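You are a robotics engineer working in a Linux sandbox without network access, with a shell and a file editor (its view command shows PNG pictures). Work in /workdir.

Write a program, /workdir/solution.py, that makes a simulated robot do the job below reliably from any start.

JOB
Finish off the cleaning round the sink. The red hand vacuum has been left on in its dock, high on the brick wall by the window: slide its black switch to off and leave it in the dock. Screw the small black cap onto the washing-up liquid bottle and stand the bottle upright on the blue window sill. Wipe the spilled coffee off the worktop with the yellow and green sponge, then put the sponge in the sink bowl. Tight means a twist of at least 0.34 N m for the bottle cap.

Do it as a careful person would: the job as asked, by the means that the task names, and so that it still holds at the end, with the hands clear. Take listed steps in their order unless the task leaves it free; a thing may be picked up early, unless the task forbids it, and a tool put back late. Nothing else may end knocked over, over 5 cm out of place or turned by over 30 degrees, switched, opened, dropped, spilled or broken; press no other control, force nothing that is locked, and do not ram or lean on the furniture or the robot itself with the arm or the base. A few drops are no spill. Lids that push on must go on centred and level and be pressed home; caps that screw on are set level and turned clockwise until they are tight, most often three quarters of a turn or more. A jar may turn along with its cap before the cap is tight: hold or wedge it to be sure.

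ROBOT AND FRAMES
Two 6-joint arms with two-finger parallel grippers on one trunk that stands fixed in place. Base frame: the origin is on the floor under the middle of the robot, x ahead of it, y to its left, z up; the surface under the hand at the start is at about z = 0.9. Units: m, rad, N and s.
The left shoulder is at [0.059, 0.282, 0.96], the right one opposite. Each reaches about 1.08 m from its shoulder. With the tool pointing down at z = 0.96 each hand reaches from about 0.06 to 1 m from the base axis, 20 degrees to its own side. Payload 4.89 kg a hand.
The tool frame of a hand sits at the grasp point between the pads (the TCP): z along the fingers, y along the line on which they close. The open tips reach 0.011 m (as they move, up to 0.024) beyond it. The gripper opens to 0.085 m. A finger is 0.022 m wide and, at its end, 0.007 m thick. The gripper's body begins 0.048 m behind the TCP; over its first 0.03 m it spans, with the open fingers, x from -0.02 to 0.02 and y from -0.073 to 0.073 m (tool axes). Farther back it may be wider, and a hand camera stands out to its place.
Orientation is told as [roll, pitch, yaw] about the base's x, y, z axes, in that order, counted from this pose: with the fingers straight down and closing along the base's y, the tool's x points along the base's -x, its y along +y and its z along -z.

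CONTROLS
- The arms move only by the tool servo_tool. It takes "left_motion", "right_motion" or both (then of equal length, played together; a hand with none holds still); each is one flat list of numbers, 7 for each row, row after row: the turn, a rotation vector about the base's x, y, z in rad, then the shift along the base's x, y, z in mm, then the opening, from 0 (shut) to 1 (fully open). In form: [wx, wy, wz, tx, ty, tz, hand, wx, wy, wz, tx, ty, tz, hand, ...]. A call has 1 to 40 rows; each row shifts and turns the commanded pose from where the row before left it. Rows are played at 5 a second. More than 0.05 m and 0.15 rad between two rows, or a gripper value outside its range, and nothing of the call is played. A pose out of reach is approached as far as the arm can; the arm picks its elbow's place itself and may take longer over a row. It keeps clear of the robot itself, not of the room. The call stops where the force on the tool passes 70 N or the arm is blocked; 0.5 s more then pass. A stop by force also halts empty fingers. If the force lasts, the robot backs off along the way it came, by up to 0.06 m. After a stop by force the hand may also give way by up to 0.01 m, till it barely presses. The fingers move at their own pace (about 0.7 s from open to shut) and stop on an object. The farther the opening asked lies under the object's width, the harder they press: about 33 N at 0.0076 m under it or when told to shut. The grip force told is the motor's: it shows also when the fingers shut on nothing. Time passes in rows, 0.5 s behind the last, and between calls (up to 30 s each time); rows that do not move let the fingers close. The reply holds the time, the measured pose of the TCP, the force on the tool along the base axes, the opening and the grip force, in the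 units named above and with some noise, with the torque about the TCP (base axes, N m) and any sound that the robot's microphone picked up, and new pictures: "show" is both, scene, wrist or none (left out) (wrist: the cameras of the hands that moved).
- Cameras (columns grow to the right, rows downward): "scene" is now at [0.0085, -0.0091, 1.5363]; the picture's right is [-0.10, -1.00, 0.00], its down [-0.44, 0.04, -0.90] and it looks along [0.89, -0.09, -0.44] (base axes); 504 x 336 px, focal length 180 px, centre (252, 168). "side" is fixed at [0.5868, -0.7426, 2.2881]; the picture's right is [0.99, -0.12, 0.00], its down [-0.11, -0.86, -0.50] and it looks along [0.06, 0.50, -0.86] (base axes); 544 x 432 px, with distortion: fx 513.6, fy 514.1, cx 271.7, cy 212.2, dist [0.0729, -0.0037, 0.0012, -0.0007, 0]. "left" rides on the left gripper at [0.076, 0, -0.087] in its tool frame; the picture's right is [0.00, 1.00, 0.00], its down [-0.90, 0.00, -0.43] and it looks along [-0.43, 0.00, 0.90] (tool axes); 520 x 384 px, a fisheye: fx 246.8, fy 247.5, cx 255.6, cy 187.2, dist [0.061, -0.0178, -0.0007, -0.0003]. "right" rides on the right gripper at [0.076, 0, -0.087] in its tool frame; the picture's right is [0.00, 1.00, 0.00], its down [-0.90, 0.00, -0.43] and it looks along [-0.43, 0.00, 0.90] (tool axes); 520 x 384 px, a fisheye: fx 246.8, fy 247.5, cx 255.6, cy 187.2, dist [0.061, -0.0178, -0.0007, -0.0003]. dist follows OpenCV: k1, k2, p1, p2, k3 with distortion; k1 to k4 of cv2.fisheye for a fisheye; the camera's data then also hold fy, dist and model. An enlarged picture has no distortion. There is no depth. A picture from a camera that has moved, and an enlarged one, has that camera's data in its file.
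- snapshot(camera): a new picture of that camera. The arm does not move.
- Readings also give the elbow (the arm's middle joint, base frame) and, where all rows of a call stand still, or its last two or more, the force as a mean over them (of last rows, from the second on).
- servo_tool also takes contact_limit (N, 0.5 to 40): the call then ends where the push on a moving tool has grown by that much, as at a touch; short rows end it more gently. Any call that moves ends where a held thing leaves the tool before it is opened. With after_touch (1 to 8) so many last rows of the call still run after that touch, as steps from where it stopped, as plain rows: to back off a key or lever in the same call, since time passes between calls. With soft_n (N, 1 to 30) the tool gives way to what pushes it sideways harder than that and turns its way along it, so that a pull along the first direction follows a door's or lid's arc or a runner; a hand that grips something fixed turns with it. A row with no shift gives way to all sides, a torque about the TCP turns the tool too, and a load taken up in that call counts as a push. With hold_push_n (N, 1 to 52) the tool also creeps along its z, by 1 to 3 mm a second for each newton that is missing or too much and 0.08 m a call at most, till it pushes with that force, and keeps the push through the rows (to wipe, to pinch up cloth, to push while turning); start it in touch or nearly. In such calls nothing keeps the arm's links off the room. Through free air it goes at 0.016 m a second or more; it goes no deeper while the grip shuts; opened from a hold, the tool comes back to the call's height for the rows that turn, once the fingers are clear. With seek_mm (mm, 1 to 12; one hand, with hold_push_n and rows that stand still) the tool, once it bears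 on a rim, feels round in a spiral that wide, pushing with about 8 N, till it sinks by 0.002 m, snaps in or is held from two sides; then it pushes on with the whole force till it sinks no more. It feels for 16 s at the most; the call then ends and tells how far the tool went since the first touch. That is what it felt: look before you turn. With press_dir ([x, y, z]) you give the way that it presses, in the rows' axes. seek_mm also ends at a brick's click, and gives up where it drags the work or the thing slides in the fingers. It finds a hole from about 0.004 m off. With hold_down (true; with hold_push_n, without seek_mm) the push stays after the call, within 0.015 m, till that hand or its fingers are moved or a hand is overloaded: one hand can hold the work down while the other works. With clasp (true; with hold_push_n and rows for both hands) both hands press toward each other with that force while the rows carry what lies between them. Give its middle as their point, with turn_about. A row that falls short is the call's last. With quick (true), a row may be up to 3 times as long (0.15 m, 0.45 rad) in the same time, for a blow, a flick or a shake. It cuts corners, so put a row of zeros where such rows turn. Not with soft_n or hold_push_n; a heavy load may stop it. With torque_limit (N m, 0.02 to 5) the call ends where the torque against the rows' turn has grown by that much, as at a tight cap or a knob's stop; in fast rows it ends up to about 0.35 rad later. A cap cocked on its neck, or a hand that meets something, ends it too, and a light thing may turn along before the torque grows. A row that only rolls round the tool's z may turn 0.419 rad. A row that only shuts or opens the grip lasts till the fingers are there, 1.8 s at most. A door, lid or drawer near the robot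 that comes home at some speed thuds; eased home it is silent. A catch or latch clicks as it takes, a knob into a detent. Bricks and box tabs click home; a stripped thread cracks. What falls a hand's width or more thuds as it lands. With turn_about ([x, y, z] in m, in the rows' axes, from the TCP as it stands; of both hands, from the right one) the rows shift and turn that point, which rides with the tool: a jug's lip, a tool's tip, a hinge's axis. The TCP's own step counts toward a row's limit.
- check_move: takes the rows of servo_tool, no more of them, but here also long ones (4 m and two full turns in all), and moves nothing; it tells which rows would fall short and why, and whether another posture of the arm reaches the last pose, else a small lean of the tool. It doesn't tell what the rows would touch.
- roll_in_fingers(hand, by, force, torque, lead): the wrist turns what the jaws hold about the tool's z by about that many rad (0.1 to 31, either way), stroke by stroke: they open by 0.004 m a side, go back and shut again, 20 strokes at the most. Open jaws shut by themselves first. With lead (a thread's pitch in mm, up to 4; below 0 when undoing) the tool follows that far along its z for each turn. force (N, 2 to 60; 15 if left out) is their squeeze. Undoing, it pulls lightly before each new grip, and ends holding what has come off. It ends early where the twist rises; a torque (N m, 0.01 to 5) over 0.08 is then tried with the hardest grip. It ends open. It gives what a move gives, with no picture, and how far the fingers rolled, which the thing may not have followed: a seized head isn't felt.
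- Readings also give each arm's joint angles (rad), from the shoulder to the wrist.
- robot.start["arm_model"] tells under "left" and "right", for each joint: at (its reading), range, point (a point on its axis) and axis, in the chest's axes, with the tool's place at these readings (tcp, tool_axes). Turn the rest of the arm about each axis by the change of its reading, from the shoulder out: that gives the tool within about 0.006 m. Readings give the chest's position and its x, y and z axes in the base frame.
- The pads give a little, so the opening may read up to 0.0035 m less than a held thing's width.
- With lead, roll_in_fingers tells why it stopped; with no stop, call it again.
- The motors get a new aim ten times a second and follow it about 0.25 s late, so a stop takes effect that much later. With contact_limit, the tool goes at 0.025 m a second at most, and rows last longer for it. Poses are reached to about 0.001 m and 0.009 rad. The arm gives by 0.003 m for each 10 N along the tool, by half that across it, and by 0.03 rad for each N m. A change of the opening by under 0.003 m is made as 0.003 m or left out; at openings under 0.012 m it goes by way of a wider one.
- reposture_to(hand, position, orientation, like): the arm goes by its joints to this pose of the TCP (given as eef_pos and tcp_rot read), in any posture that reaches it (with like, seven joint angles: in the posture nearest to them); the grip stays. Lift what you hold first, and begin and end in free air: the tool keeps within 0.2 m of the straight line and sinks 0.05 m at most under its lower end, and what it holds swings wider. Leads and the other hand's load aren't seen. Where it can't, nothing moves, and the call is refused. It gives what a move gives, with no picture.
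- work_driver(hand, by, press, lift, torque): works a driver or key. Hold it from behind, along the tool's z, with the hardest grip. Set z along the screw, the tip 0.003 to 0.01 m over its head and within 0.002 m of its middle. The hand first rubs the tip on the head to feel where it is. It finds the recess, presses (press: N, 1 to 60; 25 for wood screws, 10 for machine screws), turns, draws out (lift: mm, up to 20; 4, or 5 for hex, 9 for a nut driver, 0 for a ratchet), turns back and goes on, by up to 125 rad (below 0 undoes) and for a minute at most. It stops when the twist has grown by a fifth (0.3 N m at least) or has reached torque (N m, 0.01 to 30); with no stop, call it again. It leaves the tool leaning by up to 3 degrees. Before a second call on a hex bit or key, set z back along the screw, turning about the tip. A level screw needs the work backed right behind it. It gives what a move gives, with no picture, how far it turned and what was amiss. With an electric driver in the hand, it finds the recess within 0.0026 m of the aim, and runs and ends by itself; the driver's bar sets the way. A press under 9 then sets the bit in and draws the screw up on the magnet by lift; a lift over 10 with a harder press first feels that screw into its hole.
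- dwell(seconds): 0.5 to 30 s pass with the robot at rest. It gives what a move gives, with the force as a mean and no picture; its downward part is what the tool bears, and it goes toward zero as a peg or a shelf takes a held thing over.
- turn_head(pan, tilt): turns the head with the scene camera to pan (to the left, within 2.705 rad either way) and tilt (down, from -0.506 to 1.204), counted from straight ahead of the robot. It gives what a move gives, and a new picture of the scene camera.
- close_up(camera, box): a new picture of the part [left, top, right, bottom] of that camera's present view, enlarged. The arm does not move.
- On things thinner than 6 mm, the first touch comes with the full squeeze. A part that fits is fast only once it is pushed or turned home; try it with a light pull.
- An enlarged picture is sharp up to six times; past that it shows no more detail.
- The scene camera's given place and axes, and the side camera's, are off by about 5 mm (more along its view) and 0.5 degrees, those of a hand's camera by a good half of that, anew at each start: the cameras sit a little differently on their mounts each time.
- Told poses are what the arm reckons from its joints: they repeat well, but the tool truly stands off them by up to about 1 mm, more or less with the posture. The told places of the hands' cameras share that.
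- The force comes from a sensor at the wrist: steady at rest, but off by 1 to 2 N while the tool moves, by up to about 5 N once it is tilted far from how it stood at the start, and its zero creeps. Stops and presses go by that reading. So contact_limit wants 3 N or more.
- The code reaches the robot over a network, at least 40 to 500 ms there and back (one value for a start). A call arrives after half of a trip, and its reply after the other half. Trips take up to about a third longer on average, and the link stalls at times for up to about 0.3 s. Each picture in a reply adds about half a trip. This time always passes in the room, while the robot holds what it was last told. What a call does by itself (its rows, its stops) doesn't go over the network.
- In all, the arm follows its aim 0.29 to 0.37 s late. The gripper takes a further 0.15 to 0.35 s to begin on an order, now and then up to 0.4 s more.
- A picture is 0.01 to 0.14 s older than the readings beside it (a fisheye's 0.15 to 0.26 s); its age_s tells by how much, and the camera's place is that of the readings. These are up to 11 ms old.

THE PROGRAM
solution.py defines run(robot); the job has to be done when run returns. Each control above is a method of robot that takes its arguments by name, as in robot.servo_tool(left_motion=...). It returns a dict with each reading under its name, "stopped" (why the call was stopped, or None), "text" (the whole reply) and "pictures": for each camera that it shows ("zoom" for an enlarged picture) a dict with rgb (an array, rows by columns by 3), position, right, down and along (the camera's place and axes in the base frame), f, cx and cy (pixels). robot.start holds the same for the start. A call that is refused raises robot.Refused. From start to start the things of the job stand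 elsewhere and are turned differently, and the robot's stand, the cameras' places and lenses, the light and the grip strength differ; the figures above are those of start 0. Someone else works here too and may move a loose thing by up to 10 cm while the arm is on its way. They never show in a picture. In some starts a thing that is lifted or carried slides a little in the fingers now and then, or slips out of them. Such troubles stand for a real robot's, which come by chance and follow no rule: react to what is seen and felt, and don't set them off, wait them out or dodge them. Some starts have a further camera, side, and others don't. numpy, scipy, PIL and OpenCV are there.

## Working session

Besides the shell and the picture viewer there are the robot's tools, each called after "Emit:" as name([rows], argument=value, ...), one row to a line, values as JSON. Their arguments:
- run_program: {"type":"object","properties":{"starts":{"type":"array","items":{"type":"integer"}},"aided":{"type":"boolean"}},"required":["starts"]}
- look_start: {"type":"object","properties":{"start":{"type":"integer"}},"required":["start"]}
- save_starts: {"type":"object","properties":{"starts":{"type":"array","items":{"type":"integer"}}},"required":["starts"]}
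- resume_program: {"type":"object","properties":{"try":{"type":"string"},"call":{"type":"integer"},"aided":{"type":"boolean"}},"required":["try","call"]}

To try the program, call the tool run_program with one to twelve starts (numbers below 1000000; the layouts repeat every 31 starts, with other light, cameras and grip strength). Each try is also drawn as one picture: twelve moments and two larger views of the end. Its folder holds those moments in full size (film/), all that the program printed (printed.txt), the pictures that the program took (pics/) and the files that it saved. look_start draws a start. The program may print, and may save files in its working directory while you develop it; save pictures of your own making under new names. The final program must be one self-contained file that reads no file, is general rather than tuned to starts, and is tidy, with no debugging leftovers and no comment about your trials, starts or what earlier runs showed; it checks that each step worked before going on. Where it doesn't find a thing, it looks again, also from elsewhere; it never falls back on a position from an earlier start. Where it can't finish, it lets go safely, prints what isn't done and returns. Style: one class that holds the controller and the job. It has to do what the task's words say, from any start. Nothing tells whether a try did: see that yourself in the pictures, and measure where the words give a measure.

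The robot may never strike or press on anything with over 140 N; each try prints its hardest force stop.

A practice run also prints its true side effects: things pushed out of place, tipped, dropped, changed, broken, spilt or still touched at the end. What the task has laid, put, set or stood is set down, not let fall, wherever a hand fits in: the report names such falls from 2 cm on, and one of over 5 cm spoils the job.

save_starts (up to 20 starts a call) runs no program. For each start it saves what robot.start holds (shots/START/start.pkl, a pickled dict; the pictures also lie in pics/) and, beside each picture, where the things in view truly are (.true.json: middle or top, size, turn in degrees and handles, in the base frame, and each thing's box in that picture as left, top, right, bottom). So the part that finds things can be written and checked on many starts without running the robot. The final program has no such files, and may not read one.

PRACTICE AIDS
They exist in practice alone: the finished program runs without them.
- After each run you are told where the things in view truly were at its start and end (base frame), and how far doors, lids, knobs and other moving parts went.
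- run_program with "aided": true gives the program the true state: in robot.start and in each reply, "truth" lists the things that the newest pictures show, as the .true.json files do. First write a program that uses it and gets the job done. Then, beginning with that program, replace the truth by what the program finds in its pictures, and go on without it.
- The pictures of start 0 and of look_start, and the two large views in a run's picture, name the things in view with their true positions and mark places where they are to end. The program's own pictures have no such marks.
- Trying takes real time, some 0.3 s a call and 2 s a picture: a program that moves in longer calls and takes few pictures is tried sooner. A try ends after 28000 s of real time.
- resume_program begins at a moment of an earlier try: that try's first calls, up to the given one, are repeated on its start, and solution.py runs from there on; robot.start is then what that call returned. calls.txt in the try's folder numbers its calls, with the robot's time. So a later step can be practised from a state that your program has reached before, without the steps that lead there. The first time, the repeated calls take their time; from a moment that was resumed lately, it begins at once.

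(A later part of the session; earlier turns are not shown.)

Emit:
run_program(starts=[7127,124,125,126,127,128,129,130,131,132,133,134], aided=true)

```text
start 7127: the program ran to its end; ended at 336 s after 167 calls; force stops 0; side effects: none; picture: runs/020_start7127/film.png
truly, at the start (base frame, m): vacuum switch middle [0.809, -0.492, 1.683], slid to 0.009 (shut 0.0, open 0.009); washing-up liquid bottle middle [0.461, 0.288, 0.986], turned -135.0 degrees; window sill top [0.974, 0.0, 0.93], turned -90.0 degrees; sponge middle [0.667, -0.439, 0.917]; sink bowl top [0.631, -0.171, 0.74], turned -90.0 degrees; bottle cap middle [0.53, 0.29, 0.907], turned -90.0 degrees; roll of freezer bags middle [0.743, 0.503, 1.255], turned -90.0 degrees; roll of bin bags middle [0.743, 0.552, 1.257], turned -90.0 degrees; ice cube bag box middle [0.742, 0.552, 1.295], turned 0.0 degrees; tap spout middle [0.762, -0.017, 1.148], turned to 0.0 degrees (shut -15.0, open 95.0); washing soda box middle [0.685, 0.634, 1.298], turned -90.0 degrees; waste knob middle [0.468, 0.029, 0.908], turned to -0.0 degrees (shut 0.0, open 70.0); tap lever middle [0.784, -0.057, 1.012], turned to 0.0 degrees (shut 0.0, open 30.0); soap pump middle [0.896, 0.446, 1.134], slid to -0.0 (shut 0.0, open 0.013); pack of sponge cloths middle [0.747, 0.561, 1.483], turned -90.0 degrees; right stop valve middle [0.845, 0.534, 1.064], turned to 360.0 degrees (shut 0.0, open 360.0)
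truly, at the end (base frame, m): vacuum switch middle [0.811, -0.492, 1.674], slid to 0.0 (shut 0.0, open 0.009); washing-up liquid bottle middle [0.976, 0.204, 1.018], turned 175.0 degrees; window sill top [0.974, 0.0, 0.93], turned -90.0 degrees; sponge middle [0.603, -0.225, 0.756]; sink bowl top [0.631, -0.171, 0.74], turned -90.0 degrees; tap spout middle [0.762, -0.017, 1.148], turned to 0.0 degrees (shut -15.0, open 95.0); waste knob middle [0.468, 0.029, 0.908], turned to -0.0 degrees (shut 0.0, open 70.0); roll of bin bags middle [0.743, 0.552, 1.257], turned -90.0 degrees; ice cube bag box middle [0.742, 0.552, 1.295], turned 0.0 degrees; tap lever middle [0.784, -0.057, 1.012], turned to 0.0 degrees (shut 0.0, open 30.0); soap pump middle [0.896, 0.446, 1.134], slid to -0.0 (shut 0.0, open 0.013); tap temperature collar middle [0.784, -0.04, 0.963], turned to -0.0 degrees (shut -30.0, open 45.0); capsule lid middle [0.727, -0.732, 1.113], turned to -0.0 degrees (shut 0.0, open 95.0); bottle cap middle [0.976, 0.204, 1.1], turned 105.0 degrees
truly, parts that move: vacuum switch slides from 0 (shut) to 9 (open) mm: 9 at the start, 0 to 9 on the way, 0 at the end; tap spout turns from -15 (shut) to 95 (open) degrees: 0 at the start, 0 to 0 on the way, 0 at the end; waste knob turns from 0 (shut) to 70 (open) degrees: -0 at the start, -0 to -0 on the way, -0 at the end; tap lever turns from 0 (shut) to 30 (open) degrees: 0 at the start, 0 to 0 on the way, 0 at the end; soap pump slides from 0 (shut) to 13 (open) mm: -0 at the start, -0 to -0 on the way, -0 at the end; right stop valve turns from 0 (shut) to 360 (open) degrees: 360 at the start, 360 to 360 on the way, 360 at the end; tap temperature collar turns from -30 (shut) to 45 (open) degrees: -0 at the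 start, -0 to -0 on the way, -0 at the end; capsule lid turns from 0 (shut) to 95 (open) degrees: -0 at the start, -0 to -0 on the way, -0 at the end
#165 t=336 END

start 124: the program ran to its end; ended at 312 s after 172 calls; force stops 0; side effects: none; picture: runs/020_start124/film.png
truly, at the start (base frame, m): vacuum switch middle [0.809, -0.442, 1.683], slid to 0.009 (shut 0.0, open 0.009); washing-up liquid bottle middle [0.631, 0.336, 0.985], turned 134.0 degrees; window sill top [0.974, 0.05, 0.93], turned -90.0 degrees; sponge middle [0.678, -0.433, 0.916]; sink bowl top [0.631, -0.121, 0.74], turned -90.0 degrees; roll of sandwich bags middle [0.718, 0.518, 1.242], turned -90.0 degrees; bottle cap middle [0.53, 0.34, 0.907], turned -90.0 degrees; roll of freezer bags middle [0.743, 0.553, 1.255], turned -90.0 degrees; tap spout middle [0.762, 0.033, 1.148], turned to 0.0 degrees (shut -15.0, open 95.0); waste knob middle [0.468, 0.079, 0.908], turned to -0.0 degrees (shut 0.0, open 70.0); roll of bin bags middle [0.743, 0.602, 1.257], turned -90.0 degrees; ice cube bag box middle [0.742, 0.602, 1.295], turned 0.0 degrees; washing soda box middle [0.685, 0.684, 1.298], turned -90.0 degrees; tap lever middle [0.784, -0.007, 1.012], turned to 0.0 degrees (shut 0.0, open 30.0); soap pump middle [0.896, 0.496, 1.134], slid to -0.0 (shut 0.0, open 0.013)
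truly, at the end (base frame, m): vacuum switch middle [0.812, -0.442, 1.674], slid to 0.0 (shut 0.0, open 0.009); washing-up liquid bottle middle [0.976, 0.264, 1.018], turned -180.0 degrees; window sill top [0.974, 0.05, 0.93], turned -90.0 degrees; sponge middle [0.606, -0.166, 0.756]; sink bowl top [0.631, -0.121, 0.74], turned -90.0 degrees; roll of sandwich bags middle [0.718, 0.518, 1.242], turned -90.0 degrees; tap spout middle [0.762, 0.033, 1.148], turned to 0.0 degrees (shut -15.0, open 95.0); roll of freezer bags middle [0.743, 0.553, 1.255], turned -90.0 degrees; roll of bin bags middle [0.743, 0.602, 1.257], turned -90.0 degrees; ice cube bag box middle [0.742, 0.602, 1.295], turned 0.0 degrees; waste knob middle [0.468, 0.079, 0.908], turned to -0.0 degrees (shut 0.0, open 70.0); soap pump middle [0.896, 0.496, 1.134], slid to -0.0 (shut 0.0, open 0.013); tap lever middle [0.784, -0.007, 1.012], turned to 0.0 degrees (shut 0.0, open 30.0); bottle cap middle [0.976, 0.264, 1.1], turned 101.0 degrees; tap temperature collar middle [0.784, 0.01, 0.963], turned to -0.0 degrees (shut -30.0, open 45.0)
truly, parts that move: vacuum switch slides from 0 (shut) to 9 (open) mm: 9 at the start, -0 to 9 on the way, 0 at the end; tap spout turns from -15 (shut) to 95 (open) degrees: 0 at the start, 0 to 0 on the way, 0 at the end; waste knob turns from 0 (shut) to 70 (open) degrees: -0 at the start, -0 to -0 on the way, -0 at the end; tap lever turns from 0 (shut) to 30 (open) degrees: 0 at the start, 0 to 0 on the way, 0 at the end; soap pump slides from 0 (shut) to 13 (open) mm: -0 at the start, -0 to -0 on the way, -0 at the end; tap temperature collar turns from -30 (shut) to 45 (open) degrees: -0 at the start, -0 to -0 on the way, -0 at the end; right stop valve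 turns from 0 (shut) to 360 (open) degrees: 360 at the start, 360 to 360 on the way, 360 at the end; left stop valve turns from 0 (shut) to 360 (open) degrees: 360 at the start, 360 to 360 on the way, 360 at the end
#169 t=312 END

start 125: the program ran to its end; ended at 357 s after 198 calls; force stops 0; side effects: none; picture: runs/020_start125/film.png
truly, at the start (base frame, m): vacuum switch middle [0.809, -0.442, 1.683], slid to 0.009 (shut 0.0, open 0.009); washing-up liquid bottle middle [0.692, 0.383, 0.985], turned 104.0 degrees; window sill top [0.974, 0.05, 0.93], turned -90.0 degrees; sponge middle [0.666, -0.391, 0.917]; sink bowl top [0.631, -0.121, 0.74], turned -90.0 degrees; roll of sandwich bags middle [0.718, 0.518, 1.242], turned -90.0 degrees; bottle cap middle [0.53, 0.34, 0.907], turned -90.0 degrees; roll of freezer bags middle [0.743, 0.553, 1.255], turned -90.0 degrees; tap spout middle [0.762, 0.033, 1.148], turned to 0.0 degrees (shut -15.0, open 95.0); waste knob middle [0.468, 0.079, 0.908], turned to -0.0 degrees (shut 0.0, open 70.0); roll of bin bags middle [0.743, 0.602, 1.257], turned -90.0 degrees; ice cube bag box middle [0.742, 0.602, 1.295], turned 0.0 degrees; washing soda box middle [0.685, 0.684, 1.298], turned -90.0 degrees; tap lever middle [0.784, -0.007, 1.012], turned to 0.0 degrees (shut 0.0, open 30.0); soap pump middle [0.896, 0.496, 1.134], slid to -0.0 (shut 0.0, open 0.013)
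truly, at the end (base frame, m): vacuum switch middle [0.812, -0.442, 1.674], slid to 0.0001 (shut 0.0, open 0.009); washing-up liquid bottle middle [0.976, 0.266, 1.018], turned 4.0 degrees; window sill top [0.974, 0.05, 0.93], turned -90.0 degrees; sponge middle [0.607, -0.167, 0.756]; sink bowl top [0.631, -0.121, 0.74], turned -90.0 degrees; tap spout middle [0.762, 0.033, 1.148], turned to 0.0 degrees (shut -15.0, open 95.0); waste knob middle [0.468, 0.079, 0.908], turned to -0.0 degrees (shut 0.0, open 70.0); soap pump middle [0.896, 0.496, 1.134], slid to -0.0 (shut 0.0, open 0.013); tap lever middle [0.784, -0.007, 1.012], turned to 0.0 degrees (shut 0.0, open 30.0); bottle cap middle [0.976, 0.266, 1.1], turned 100.0 degrees; tap temperature collar middle [0.784, 0.01, 0.963], turned to -0.0 degrees (shut -30.0, open 45.0)
truly, parts that move: vacuum switch slides from 0 (shut) to 9 (open) mm: 9 at the start, 0.1 to 9 on the way, 0.1 at the end; tap spout turns from -15 (shut) to 95 (open) degrees: 0 at the start, 0 to 0 on the way, 0 at the end; waste knob turns from 0 (shut) to 70 (open) degrees: -0 at the start, -0 to -0 on the way, -0 at the end; tap lever turns from 0 (shut) to 30 (open) degrees: 0 at the start, 0 to 0 on the way, 0 at the end; soap pump slides from 0 (shut) to 13 (open) mm: -0 at the start, -0 to -0 on the way, -0 at the end; tap temperature collar turns from -30 (shut) to 45 (open) degrees: -0 at the start, -0 to -0 on the way, -0 at the end; right stop valve turns from 0 (shut) to 360 (open) degrees: 360 at the start, 360 to 360 on the way, 360 at the end; left stop valve turns from 0 (shut) to 360 (open) degrees: 360 at the start, 360 to 360 on the way, 360 at the end
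#53 t=74 TROUBLE cap_bottle Trouble('the bottle did not come up')
#195 t=356 END

start 126: the program ran to its end; ended at 297 s after 169 calls; force stops 0; side effects: none; picture: runs/020_start126/film.png
truly, at the start (base frame, m): vacuum switch middle [0.809, -0.492, 1.683], slid to 0.009 (shut 0.0, open 0.009); washing-up liquid bottle middle [0.598, 0.063, 0.986], turned 36.0 degrees; window sill top [0.974, 0.0, 0.93], turned -90.0 degrees; sponge middle [0.657, -0.446, 0.916]; sink bowl top [0.631, -0.171, 0.74], turned -90.0 degrees; bottle cap middle [0.53, 0.29, 0.907], turned -90.0 degrees; roll of freezer bags middle [0.743, 0.503, 1.255], turned -90.0 degrees; roll of bin bags middle [0.743, 0.552, 1.257], turned -90.0 degrees; ice cube bag box middle [0.742, 0.552, 1.295], turned 0.0 degrees; tap spout middle [0.762, -0.017, 1.148], turned to 0.0 degrees (shut -15.0, open 95.0); washing soda box middle [0.685, 0.634, 1.298], turned -90.0 degrees; waste knob middle [0.468, 0.029, 0.908], turned to -0.0 degrees (shut 0.0, open 70.0); tap lever middle [0.784, -0.057, 1.012], turned to 0.0 degrees (shut 0.0, open 30.0); soap pump middle [0.896, 0.446, 1.134], slid to -0.0 (shut 0.0, open 0.013); right stop valve middle [0.845, 0.534, 1.064], turned to 360.0 degrees (shut 0.0, open 360.0)
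truly, at the end (base frame, m): vacuum switch middle [0.812, -0.492, 1.674], slid to 0.0001 (shut 0.0, open 0.009); washing-up liquid bottle middle [0.974, 0.208, 1.018], turned 5.0 degrees; window sill top [0.974, 0.0, 0.93], turned -90.0 degrees; sponge middle [0.601, -0.223, 0.756]; sink bowl top [0.631, -0.171, 0.74], turned -90.0 degrees; tap spout middle [0.762, -0.017, 1.148], turned to 0.0 degrees (shut -15.0, open 95.0); waste knob middle [0.468, 0.029, 0.908], turned to -0.0 degrees (shut 0.0, open 70.0); tap lever middle [0.784, -0.057, 1.012], turned to 0.0 degrees (shut 0.0, open 30.0); soap pump middle [0.896, 0.446, 1.134], slid to -0.0 (shut 0.0, open 0.013); bottle cap middle [0.974, 0.208, 1.1], turned 132.0 degrees; tap temperature collar middle [0.784, -0.04, 0.963], turned to -0.0 degrees (shut -30.0, open 45.0); capsule lid middle [0.727, -0.732, 1.113], turned to -0.0 degrees (shut 0.0, open 95.0)
truly, parts that move: vacuum switch slides from 0 (shut) to 9 (open) mm: 9 at the start, 0.1 to 9 on the way, 0.1 at the end; tap spout turns from -15 (shut) to 95 (open) degrees: 0 at the start, 0 to 0 on the way, 0 at the end; waste knob turns from 0 (shut) to 70 (open) degrees: -0 at the start, -0 to -0 on the way, -0 at the end; tap lever turns from 0 (shut) to 30 (open) degrees: 0 at the start, 0 to 0 on the way, 0 at the end; soap pump slides from 0 (shut) to 13 (open) mm: -0 at the start, -0 to -0 on the way, -0 at the end; right stop valve turns from 0 (shut) to 360 (open) degrees: 360 at the start, 360 to 360 on the way, 360 at the end; tap temperature collar turns from -30 (shut) to 45 (open) degrees: -0 at the start, -0 to -0 on the way, -0 at the end; capsule lid turns from 0 (shut) to 95 (open) degrees: -0 at the start, -0 to -0 on the way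, -0 at the end
#166 t=297 END

start 127: the program ran to its end; ended at 297 s after 170 calls; force stops 0; side effects: none; picture: runs/020_start127/film.png
truly, at the start (base frame, m): vacuum switch middle [0.809, -0.492, 1.683], slid to 0.009 (shut 0.0, open 0.009); washing-up liquid bottle middle [0.625, 0.288, 0.985], turned 24.0 degrees; window sill top [0.974, 0.0, 0.93], turned -90.0 degrees; sponge middle [0.763, -0.46, 0.916]; sink bowl top [0.631, -0.171, 0.74], turned -90.0 degrees; bottle cap middle [0.53, 0.29, 0.907], turned -90.0 degrees; roll of freezer bags middle [0.743, 0.503, 1.255], turned -90.0 degrees; roll of bin bags middle [0.743, 0.552, 1.257], turned -90.0 degrees; ice cube bag box middle [0.742, 0.552, 1.295], turned 0.0 degrees; tap spout middle [0.762, -0.017, 1.148], turned to 0.0 degrees (shut -15.0, open 95.0); washing soda box middle [0.685, 0.634, 1.298], turned -90.0 degrees; waste knob middle [0.468, 0.029, 0.908], turned to -0.0 degrees (shut 0.0, open 70.0); tap lever middle [0.784, -0.057, 1.012], turned to 0.0 degrees (shut 0.0, open 30.0); soap pump middle [0.896, 0.446, 1.134], slid to -0.0 (shut 0.0, open 0.013); pack of sponge cloths middle [0.747, 0.561, 1.483], turned -90.0 degrees; right stop valve middle [0.845, 0.534, 1.064], turned to 360.0 degrees (shut 0.0, open 360.0)
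truly, at the end (base frame, m): vacuum switch middle [0.811, -0.492, 1.674], slid to 0.0 (shut 0.0, open 0.009); washing-up liquid bottle middle [0.975, 0.208, 1.018], turned -4.0 degrees; window sill top [0.974, 0.0, 0.93], turned -90.0 degrees; sponge middle [0.604, -0.221, 0.756]; sink bowl top [0.631, -0.171, 0.74], turned -90.0 degrees; tap spout middle [0.762, -0.017, 1.148], turned to 0.0 degrees (shut -15.0, open 95.0); roll of bin bags middle [0.743, 0.552, 1.257], turned -90.0 degrees; waste knob middle [0.468, 0.029, 0.908], turned to -0.0 degrees (shut 0.0, open 70.0); tap lever middle [0.784, -0.057, 1.012], turned to 0.0 degrees (shut 0.0, open 30.0); soap pump middle [0.896, 0.446, 1.134], slid to -0.0 (shut 0.0, open 0.013); tap temperature collar middle [0.784, -0.04, 0.963], turned to -0.0 degrees (shut -30.0, open 45.0); bottle cap middle [0.975, 0.208, 1.1], turned 106.0 degrees; capsule lid middle [0.727, -0.732, 1.113], turned to -0.0 degrees (shut 0.0, open 95.0)
truly, parts that move: vacuum switch slides from 0 (shut) to 9 (open) mm: 9 at the start, -0 to 9 on the way, 0 at the end; tap spout turns from -15 (shut) to 95 (open) degrees: 0 at the start, 0 to 0 on the way, 0 at the end; waste knob turns from 0 (shut) to 70 (open) degrees: -0 at the start, -0 to -0 on the way, -0 at the end; tap lever turns from 0 (shut) to 30 (open) degrees: 0 at the start, 0 to 0 on the way, 0 at the end; soap pump slides from 0 (shut) to 13 (open) mm: -0 at the start, -0 to -0 on the way, -0 at the end; right stop valve turns from 0 (shut) to 360 (open) degrees: 360 at the start, 360 to 360 on the way, 360 at the end; tap temperature collar turns from -30 (shut) to 45 (open) degrees: -0 at the start, -0 to -0 on the way, -0 at the end; capsule lid turns from 0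 (shut) to 95 (open) degrees: -0 at the start, -0 to -0 on the way, -0 at the end
#168 t=297 END

start 128: the program ran to its end; ended at 336 s after 173 calls; force stops 0; side effects: none; picture: runs/020_start128/film.png
truly, at the start (base frame, m): vacuum switch middle [0.809, -0.492, 1.683], slid to 0.009 (shut 0.0, open 0.009); washing-up liquid bottle middle [0.713, 0.271, 0.985], turned 122.0 degrees; window sill top [0.974, 0.0, 0.93], turned -90.0 degrees; sponge middle [0.639, -0.577, 0.916]; sink bowl top [0.631, -0.171, 0.74], turned -90.0 degrees; bottle cap middle [0.53, 0.29, 0.907], turned -90.0 degrees; roll of freezer bags middle [0.743, 0.503, 1.255], turned -90.0 degrees; roll of bin bags middle [0.743, 0.552, 1.257], turned -90.0 degrees; ice cube bag box middle [0.742, 0.552, 1.295], turned 0.0 degrees; tap spout middle [0.762, -0.017, 1.148], turned to 0.0 degrees (shut -15.0, open 95.0); washing soda box middle [0.685, 0.634, 1.298], turned -90.0 degrees; waste knob middle [0.468, 0.029, 0.908], turned to -0.0 degrees (shut 0.0, open 70.0); tap lever middle [0.784, -0.057, 1.012], turned to 0.0 degrees (shut 0.0, open 30.0); soap pump middle [0.896, 0.446, 1.134], slid to -0.0 (shut 0.0, open 0.013); pack of sponge cloths middle [0.747, 0.561, 1.483], turned -90.0 degrees; right stop valve middle [0.845, 0.534, 1.064], turned to 360.0 degrees (shut 0.0, open 360.0)
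truly, at the end (base frame, m): vacuum switch middle [0.81, -0.492, 1.674], slid to 0.0001 (shut 0.0, open 0.009); washing-up liquid bottle middle [0.976, 0.204, 1.018], turned -178.0 degrees; window sill top [0.974, 0.0, 0.93], turned -90.0 degrees; sponge middle [0.604, -0.225, 0.756]; sink bowl top [0.631, -0.171, 0.74], turned -90.0 degrees; tap spout middle [0.762, -0.017, 1.148], turned to 0.0 degrees (shut -15.0, open 95.0); waste knob middle [0.468, 0.029, 0.908], turned to -0.0 degrees (shut 0.0, open 70.0); tap lever middle [0.784, -0.057, 1.012], turned to 0.0 degrees (shut 0.0, open 30.0); soap pump middle [0.896, 0.446, 1.134], slid to -0.0 (shut 0.0, open 0.013); tap temperature collar middle [0.784, -0.04, 0.963], turned to -0.0 degrees (shut -30.0, open 45.0); capsule lid middle [0.727, -0.732, 1.113], turned to -0.0 degrees (shut 0.0, open 95.0); bottle cap middle [0.976, 0.204, 1.1], turned 102.0 degrees
truly, parts that move: vacuum switch slides from 0 (shut) to 9 (open) mm: 9 at the start, 0.1 to 9 on the way, 0.1 at the end; tap spout turns from -15 (shut) to 95 (open) degrees: 0 at the start, 0 to 0 on the way, 0 at the end; waste knob turns from 0 (shut) to 70 (open) degrees: -0 at the start, -0 to -0 on the way, -0 at the end; tap lever turns from 0 (shut) to 30 (open) degrees: 0 at the start, 0 to 0 on the way, 0 at the end; soap pump slides from 0 (shut) to 13 (open) mm: -0 at the start, -0 to -0 on the way, -0 at the end; right stop valve turns from 0 (shut) to 360 (open) degrees: 360 at the start, 360 to 360 on the way, 360 at the end; tap temperature collar turns from -30 (shut) to 45 (open) degrees: -0 at the start, -0 to -0 on the way, -0 at the end; capsule lid turns from 0 (shut) to 95 (open) degrees: -0 at the start, -0 to -0 on the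 way, -0 at the end
#171 t=336 END

start 129: the program ran to its end; ended at 350 s after 170 calls; force stops 0; side effects: none; picture: runs/020_start129/film.png
truly, at the start (base frame, m): vacuum switch middle [0.809, -0.442, 1.683], slid to 0.009 (shut 0.0, open 0.009); washing-up liquid bottle middle [0.605, 0.272, 0.985], turned -49.0 degrees; window sill top [0.974, 0.05, 0.93], turned -90.0 degrees; sponge middle [0.715, -0.455, 0.916]; sink bowl top [0.631, -0.121, 0.74], turned -90.0 degrees; roll of sandwich bags middle [0.718, 0.518, 1.242], turned -90.0 degrees; bottle cap middle [0.53, 0.34, 0.907], turned -90.0 degrees; roll of freezer bags middle [0.743, 0.553, 1.255], turned -90.0 degrees; tap spout middle [0.762, 0.033, 1.148], turned to 0.0 degrees (shut -15.0, open 95.0); waste knob middle [0.468, 0.079, 0.908], turned to -0.0 degrees (shut 0.0, open 70.0); roll of bin bags middle [0.743, 0.602, 1.257], turned -90.0 degrees; ice cube bag box middle [0.742, 0.602, 1.295], turned 0.0 degrees; washing soda box middle [0.685, 0.684, 1.298], turned -90.0 degrees; tap lever middle [0.784, -0.007, 1.012], turned to 0.0 degrees (shut 0.0, open 30.0); soap pump middle [0.896, 0.496, 1.134], slid to -0.0 (shut 0.0, open 0.013)
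truly, at the end (base frame, m): vacuum switch middle [0.807, -0.442, 1.674], slid to -0.0 (shut 0.0, open 0.009); washing-up liquid bottle middle [0.975, 0.259, 1.018], turned 5.0 degrees; window sill top [0.974, 0.05, 0.93], turned -90.0 degrees; sponge middle [0.602, -0.17, 0.756]; sink bowl top [0.631, -0.121, 0.74], turned -90.0 degrees; tap spout middle [0.762, 0.033, 1.148], turned to 0.0 degrees (shut -15.0, open 95.0); waste knob middle [0.468, 0.079, 0.908], turned to -0.0 degrees (shut 0.0, open 70.0); tap lever middle [0.784, -0.007, 1.012], turned to 0.0 degrees (shut 0.0, open 30.0); soap pump middle [0.896, 0.496, 1.134], slid to -0.0 (shut 0.0, open 0.013); washing soda box middle [0.685, 0.684, 1.298], turned -90.0 degrees; bottle cap middle [0.975, 0.259, 1.1], turned 101.0 degrees; tap temperature collar middle [0.784, 0.01, 0.963], turned to -0.0 degrees (shut -30.0, open 45.0)
truly, parts that move: vacuum switch slides from 0 (shut) to 9 (open) mm: 9 at the start, 0 to 9 on the way, -0 at the end; tap spout turns from -15 (shut) to 95 (open) degrees: 0 at the start, 0 to 0 on the way, 0 at the end; waste knob turns from 0 (shut) to 70 (open) degrees: -0 at the start, -0 to -0 on the way, -0 at the end; tap lever turns from 0 (shut) to 30 (open) degrees: 0 at the start, 0 to 0 on the way, 0 at the end; soap pump slides from 0 (shut) to 13 (open) mm: -0 at the start, -0 to -0 on the way, -0 at the end; tap temperature collar turns from -30 (shut) to 45 (open) degrees: -0 at the start, -0 to -0 on the way, -0 at the end; right stop valve turns from 0 (shut) to 360 (open) degrees: 360 at the start, 360 to 360 on the way, 360 at the end; waste pin slides from 0 (shut) to 11 (open) mm: -0 at the start, -0 to -0 on the way, -0 at the end
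#165 t=350 END

start 130: the program ran to its end; ended at 329 s after 167 calls; force stops 0; side effects: none; picture: runs/020_start130/film.png
truly, at the start (base frame, m): vacuum switch middle [0.809, -0.492, 1.683], slid to 0.009 (shut 0.0, open 0.009); washing-up liquid bottle middle [0.698, 0.232, 0.985], turned 46.0 degrees; window sill top [0.974, 0.0, 0.93], turned -90.0 degrees; sponge middle [0.713, -0.439, 0.917]; sink bowl top [0.631, -0.171, 0.74], turned -90.0 degrees; bottle cap middle [0.53, 0.29, 0.907], turned -90.0 degrees; roll of freezer bags middle [0.743, 0.503, 1.255], turned -90.0 degrees; roll of bin bags middle [0.743, 0.552, 1.257], turned -90.0 degrees; ice cube bag box middle [0.742, 0.552, 1.295], turned 0.0 degrees; tap spout middle [0.762, -0.017, 1.148], turned to 0.0 degrees (shut -15.0, open 95.0); washing soda box middle [0.685, 0.634, 1.298], turned -90.0 degrees; waste knob middle [0.468, 0.029, 0.908], turned to -0.0 degrees (shut 0.0, open 70.0); tap lever middle [0.784, -0.057, 1.012], turned to 0.0 degrees (shut 0.0, open 30.0); soap pump middle [0.896, 0.446, 1.134], slid to -0.0 (shut 0.0, open 0.013); pack of sponge cloths middle [0.747, 0.561, 1.483], turned -90.0 degrees; right stop valve middle [0.845, 0.534, 1.064], turned to 360.0 degrees (shut 0.0, open 360.0)
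truly, at the end (base frame, m): vacuum switch middle [0.809, -0.492, 1.674], slid to -0.0 (shut 0.0, open 0.009); washing-up liquid bottle middle [0.964, 0.21, 1.018], turned -5.0 degrees; window sill top [0.974, 0.0, 0.93], turned -90.0 degrees; sponge middle [0.598, -0.224, 0.756]; sink bowl top [0.631, -0.171, 0.74], turned -90.0 degrees; tap spout middle [0.762, -0.017, 1.148], turned to 0.0 degrees (shut -15.0, open 95.0); waste knob middle [0.468, 0.029, 0.908], turned to -0.0 degrees (shut 0.0, open 70.0); soap pump middle [0.896, 0.446, 1.134], slid to -0.0 (shut 0.0, open 0.013); bottle cap middle [0.964, 0.21, 1.1], turned 106.0 degrees; washing soda box middle [0.685, 0.634, 1.298], turned -90.0 degrees; tap temperature collar middle [0.784, -0.04, 0.963], turned to -0.0 degrees (shut -30.0, open 45.0)
truly, parts that move: vacuum switch slides from 0 (shut) to 9 (open) mm: 9 at the start, -0 to 9 on the way, -0 at the end; tap spout turns from -15 (shut) to 95 (open) degrees: 0 at the start, 0 to 0 on the way, 0 at the end; waste knob turns from 0 (shut) to 70 (open) degrees: -0 at the start, -0 to -0 on the way, -0 at the end; tap lever turns from 0 (shut) to 30 (open) degrees: 0 at the start, 0 to 0 on the way, 0 at the end; soap pump slides from 0 (shut) to 13 (open) mm: -0 at the start, -0 to -0 on the way, -0 at the end; right stop valve turns from 0 (shut) to 360 (open) degrees: 360 at the start, 360 to 360 on the way, 360 at the end; tap temperature collar turns from -30 (shut) to 45 (open) degrees: -0 at the start, -0 to -0 on the way, -0 at the end; left stop valve turns from 0 (shut) to 360 (open) degrees: 360 at the start, 360 to 360 on the way, 360 at the end
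#165 t=329 END

start 131: the program ran to its end; ended at 380 s after 195 calls; force stops 0; side effects: none; picture: runs/020_start131/film.png
truly, at the start (base frame, m): vacuum switch middle [0.809, -0.442, 1.683], slid to 0.009 (shut 0.0, open 0.009); washing-up liquid bottle middle [0.647, 0.372, 0.985], turned -115.0 degrees; window sill top [0.974, 0.05, 0.93], turned -90.0 degrees; sponge middle [0.716, -0.492, 0.916]; sink bowl top [0.631, -0.121, 0.74], turned -90.0 degrees; bottle cap middle [0.53, 0.34, 0.907], turned -90.0 degrees; roll of freezer bags middle [0.743, 0.553, 1.255], turned -90.0 degrees; tap spout middle [0.762, 0.033, 1.148], turned to 0.0 degrees (shut -15.0, open 95.0); waste knob middle [0.468, 0.079, 0.908], turned to -0.0 degrees (shut 0.0, open 70.0); roll of bin bags middle [0.743, 0.602, 1.257], turned -90.0 degrees; ice cube bag box middle [0.742, 0.602, 1.295], turned 0.0 degrees; washing soda box middle [0.685, 0.684, 1.298], turned -90.0 degrees; tap lever middle [0.784, -0.007, 1.012], turned to 0.0 degrees (shut 0.0, open 30.0); soap pump middle [0.896, 0.496, 1.134], slid to -0.0 (shut 0.0, open 0.013)
truly, at the end (base frame, m): vacuum switch middle [0.811, -0.442, 1.674], slid to -0.0 (shut 0.0, open 0.009); washing-up liquid bottle middle [0.97, 0.271, 1.018], turned -174.0 degrees; window sill top [0.974, 0.05, 0.93], turned -90.0 degrees; sponge middle [0.606, -0.167, 0.756]; sink bowl top [0.631, -0.121, 0.74], turned -90.0 degrees; tap spout middle [0.762, 0.033, 1.148], turned to 0.0 degrees (shut -15.0, open 95.0); roll of bin bags middle [0.743, 0.602, 1.257], turned -90.0 degrees; ice cube bag box middle [0.742, 0.602, 1.295], turned 0.0 degrees; waste knob middle [0.468, 0.079, 0.908],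 turned to -0.0 degrees (shut 0.0, open 70.0); tap lever middle [0.784, -0.007, 1.012], turned to 0.0 degrees (shut 0.0, open 30.0); soap pump middle [0.896, 0.496, 1.134], slid to -0.0 (shut 0.0, open 0.013); washing soda box middle [0.685, 0.684, 1.298], turned -90.0 degrees; bottle cap middle [0.97, 0.271, 1.1], turned 100.0 degrees
truly, parts that move: vacuum switch slides from 0 (shut) to 9 (open) mm: 9 at the start, -0 to 9 on the way, -0 at the end; tap spout turns from -15 (shut) to 95 (open) degrees: 0 at the start, 0 to 0 on the way, 0 at the end; waste knob turns from 0 (shut) to 70 (open) degrees: -0 at the start, -0 to -0 on the way, -0 at the end; tap lever turns from 0 (shut) to 30 (open) degrees: 0 at the start, 0 to 0 on the way, 0 at the end; soap pump slides from 0 (shut) to 13 (open) mm: -0 at the start, -0 to -0 on the way, -0 at the end; right stop valve turns from 0 (shut) to 360 (open) degrees: 360 at the start, 360 to 360 on the way, 360 at the end; left stop valve turns from 0 (shut) to 360 (open) degrees: 360 at the start, 360 to 360 on the way, 360 at the end; tap temperature collar turns from -30 (shut) to 45 (open) degrees: -0 at the start, -0 to -0 on the way, -0 at the end
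#51 t=85 TROUBLE cap_bottle Trouble('the bottle stands askew')
#189 t=380 END

start 132: the program ran to its end; ended at 363 s after 168 calls; force stops 0; side effects: none; picture: runs/020_start132/film.png
truly, at the start (base frame, m): vacuum switch middle [0.809, -0.442, 1.683], slid to 0.009 (shut 0.0, open 0.009); washing-up liquid bottle middle [0.548, 0.131, 0.985], turned 95.0 degrees; window sill top [0.974, 0.05, 0.93], turned -90.0 degrees; sponge middle [0.709, -0.433, 0.916]; sink bowl top [0.631, -0.121, 0.74], turned -90.0 degrees; roll of sandwich bags middle [0.718, 0.518, 1.242], turned -90.0 degrees; bottle cap middle [0.53, 0.34, 0.907], turned -90.0 degrees; roll of freezer bags middle [0.743, 0.553, 1.255], turned -90.0 degrees; tap spout middle [0.762, 0.033, 1.148], turned to 0.0 degrees (shut -15.0, open 95.0); waste knob middle [0.468, 0.079, 0.908], turned to -0.0 degrees (shut 0.0, open 70.0); roll of bin bags middle [0.743, 0.602, 1.257], turned -90.0 degrees; ice cube bag box middle [0.742, 0.602, 1.295], turned 0.0 degrees; washing soda box middle [0.685, 0.684, 1.298], turned -90.0 degrees; tap lever middle [0.784, -0.007, 1.012], turned to 0.0 degrees (shut 0.0, open 30.0); soap pump middle [0.896, 0.496, 1.134], slid to -0.0 (shut 0.0, open 0.013)
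truly, at the end (base frame, m): vacuum switch middle [0.811, -0.442, 1.674], slid to 0.0 (shut 0.0, open 0.009); washing-up liquid bottle middle [0.952, 0.258, 1.018], turned -2.0 degrees; window sill top [0.974, 0.05, 0.93], turned -90.0 degrees; sponge middle [0.604, -0.17, 0.756]; sink bowl top [0.631, -0.121, 0.74], turned -90.0 degrees; tap spout middle [0.762, 0.033, 1.148], turned to 0.0 degrees (shut -15.0, open 95.0); waste knob middle [0.468, 0.079, 0.908], turned to -0.0 degrees (shut 0.0, open 70.0); bottle cap middle [0.952, 0.258, 1.1], turned 105.0 degrees; tap lever middle [0.784, -0.007, 1.012], turned to 0.0 degrees (shut 0.0, open 30.0); soap pump middle [0.896, 0.496, 1.134], slid to -0.0 (shut 0.0, open 0.013); tap temperature collar middle [0.784, 0.01, 0.963], turned to -0.0 degrees (shut -30.0, open 45.0)
truly, parts that move: vacuum switch slides from 0 (shut) to 9 (open) mm: 9 at the start, 0 to 9 on the way, 0 at the end; tap spout turns from -15 (shut) to 95 (open) degrees: 0 at the start, 0 to 0 on the way, 0 at the end; waste knob turns from 0 (shut) to 70 (open) degrees: -0 at the start, -0 to -0 on the way, -0 at the end; tap lever turns from 0 (shut) to 30 (open) degrees: 0 at the start, 0 to 0 on the way, 0 at the end; soap pump slides from 0 (shut) to 13 (open) mm: -0 at the start, -0 to -0 on the way, -0 at the end; tap temperature collar turns from -30 (shut) to 45 (open) degrees: -0 at the start, -0 to -0 on the way, -0 at the end; waste pin slides from 0 (shut) to 11 (open) mm: -0 at the start, -0 to -0 on the way, -0 at the end; right stop valve turns from 0 (shut) to 360 (open) degrees: 360 at the start, 360 to 360 on the way, 360 at the end
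#166 t=362 END

start 133: the program ran to its end; ended at 335 s after 171 calls; force stops 0; side effects: none; picture: runs/020_start133/film.png
truly, at the start (base frame, m): vacuum switch middle [0.809, -0.442, 1.683], slid to 0.009 (shut 0.0, open 0.009); washing-up liquid bottle middle [0.502, 0.283, 0.985], turned 18.0 degrees; window sill top [0.974, 0.05, 0.93], turned -90.0 degrees; sponge middle [0.634, -0.499, 0.916]; sink bowl top [0.631, -0.121, 0.74], turned -90.0 degrees; roll of sandwich bags middle [0.718, 0.518, 1.242], turned -90.0 degrees; bottle cap middle [0.53, 0.34, 0.907], turned -90.0 degrees; roll of freezer bags middle [0.743, 0.553, 1.255], turned -90.0 degrees; tap spout middle [0.762, 0.033, 1.148], turned to 0.0 degrees (shut -15.0, open 95.0); waste knob middle [0.468, 0.079, 0.908], turned to -0.0 degrees (shut 0.0, open 70.0); roll of bin bags middle [0.743, 0.602, 1.257], turned -90.0 degrees; ice cube bag box middle [0.742, 0.602, 1.295], turned 0.0 degrees; washing soda box middle [0.685, 0.684, 1.298], turned -90.0 degrees; tap lever middle [0.784, -0.007, 1.012], turned to 0.0 degrees (shut 0.0, open 30.0); soap pump middle [0.896, 0.496, 1.134], slid to -0.0 (shut 0.0, open 0.013)
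truly, at the end (base frame, m): vacuum switch middle [0.809, -0.442, 1.674], slid to 0.0 (shut 0.0, open 0.009); washing-up liquid bottle middle [0.977, 0.256, 1.018], turned 1.0 degrees; window sill top [0.974, 0.05, 0.93], turned -90.0 degrees; sponge middle [0.607, -0.174, 0.756]; sink bowl top [0.631, -0.121, 0.74], turned -90.0 degrees; roll of sandwich bags middle [0.718, 0.518, 1.242], turned -90.0 degrees; tap spout middle [0.762, 0.033, 1.148], turned to 0.0 degrees (shut -15.0, open 95.0); roll of freezer bags middle [0.743, 0.553, 1.255], turned -90.0 degrees; roll of bin bags middle [0.743, 0.602, 1.257], turned -90.0 degrees; ice cube bag box middle [0.742, 0.602, 1.295], turned 0.0 degrees; waste knob middle [0.468, 0.079, 0.908], turned to -0.0 degrees (shut 0.0, open 70.0); tap lever middle [0.784, -0.007, 1.012], turned to 0.0 degrees (shut 0.0, open 30.0); soap pump middle [0.896, 0.496, 1.134], slid to -0.0 (shut 0.0, open 0.013); tap temperature collar middle [0.784, 0.01, 0.963], turned to -0.0 degrees (shut -30.0, open 45.0); capsule lid middle [0.727, -0.682, 1.113], turned to -0.0 degrees (shut 0.0, open 95.0); bottle cap middle [0.976, 0.256, 1.1], turned 98.0 degrees
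truly, parts that move: vacuum switch slides from 0 (shut) to 9 (open) mm: 9 at the start, -0 to 9 on the way, 0 at the end; tap spout turns from -15 (shut) to 95 (open) degrees: 0 at the start, 0 to 0 on the way, 0 at the end; waste knob turns from 0 (shut) to 70 (open) degrees: -0 at the start, -0 to -0 on the way, -0 at the end; tap lever turns from 0 (shut) to 30 (open) degrees: 0 at the start, 0 to 0 on the way, 0 at the end; soap pump slides from 0 (shut) to 13 (open) mm: -0 at the start, -0 to -0 on the way, -0 at the end; tap temperature collar turns from -30 (shut) to 45 (open) degrees: -0 at the start, -0 to -0 on the way, -0 at the end; capsule lid turns from 0 (shut) to 95 (open) degrees: -0 at the start, -0 to -0 on the way, -0 at the end; right stop valve turns from 0 (shut) to 360 (open) degrees: 360 at the start, 360 to 360 on the way, 360 at the end
#169 t=335 END

start 134: the program ran to its end; ended at 343 s after 169 calls; force stops 0; side effects: none; picture: runs/020_start134/film.png
truly, at the start (base frame, m): vacuum switch middle [0.809, -0.442, 1.683], slid to 0.009 (shut 0.0, open 0.009); washing-up liquid bottle middle [0.521, 0.186, 0.985], turned -107.0 degrees; window sill top [0.974, 0.05, 0.93], turned -90.0 degrees; sponge middle [0.75, -0.39, 0.916]; sink bowl top [0.631, -0.121, 0.74], turned -90.0 degrees; roll of sandwich bags middle [0.718, 0.518, 1.242], turned -90.0 degrees; bottle cap middle [0.53, 0.34, 0.907], turned -90.0 degrees; roll of freezer bags middle [0.743, 0.553, 1.255], turned -90.0 degrees; tap spout middle [0.762, 0.033, 1.148], turned to 0.0 degrees (shut -15.0, open 95.0); waste knob middle [0.468, 0.079, 0.908], turned to -0.0 degrees (shut 0.0, open 70.0); roll of bin bags middle [0.743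, 0.602, 1.257], turned -90.0 degrees; ice cube bag box middle [0.742, 0.602, 1.295], turned 0.0 degrees; washing soda box middle [0.685, 0.684, 1.298], turned -90.0 degrees; tap lever middle [0.784, -0.007, 1.012], turned to 0.0 degrees (shut 0.0, open 30.0); soap pump middle [0.896, 0.496, 1.134], slid to -0.0 (shut 0.0, open 0.013)
truly, at the end (base frame, m): vacuum switch middle [0.811, -0.442, 1.674], slid to -0.0 (shut 0.0, open 0.009); washing-up liquid bottle middle [0.972, 0.271, 1.018], turned 179.0 degrees; window sill top [0.974, 0.05, 0.93], turned -90.0 degrees; sponge middle [0.605, -0.158, 0.756]; sink bowl top [0.631, -0.121, 0.74], turned -90.0 degrees; tap spout middle [0.762, 0.033, 1.148], turned to 0.0 degrees (shut -15.0, open 95.0); waste knob middle [0.468, 0.079, 0.908], turned to -0.0 degrees (shut 0.0, open 70.0); soap pump middle [0.896, 0.496, 1.134], slid to -0.0 (shut 0.0, open 0.013); washing soda box middle [0.685, 0.684, 1.298], turned -90.0 degrees; bottle cap middle [0.972, 0.271, 1.1], turned 117.0 degrees
truly, parts that move: vacuum switch slides from 0 (shut) to 9 (open) mm: 9 at the start, -0 to 9 on the way, -0 at the end; tap spout turns from -15 (shut) to 95 (open) degrees: 0 at the start, 0 to 0 on the way, 0 at the end; waste knob turns from 0 (shut) to 70 (open) degrees: -0 at the start, -0 to -0 on the way, -0 at the end; tap lever turns from 0 (shut) to 30 (open) degrees: 0 at the start, 0 to 0 on the way, 0 at the end; soap pump slides from 0 (shut) to 13 (open) mm: -0 at the start, -0 to -0 on the way, -0 at the end; tap temperature collar turns from -30 (shut) to 45 (open) degrees: -0 at the start, -0 to -0 on the way, -0 at the end; right stop valve turns from 0 (shut) to 360 (open) degrees: 360 at the start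, 360 to 360 on the way, 360 at the end; waste pin slides from 0 (shut) to 11 (open) mm: -0 at the start, -0 to -0 on the way, -0 at the end
#167 t=343 END
```

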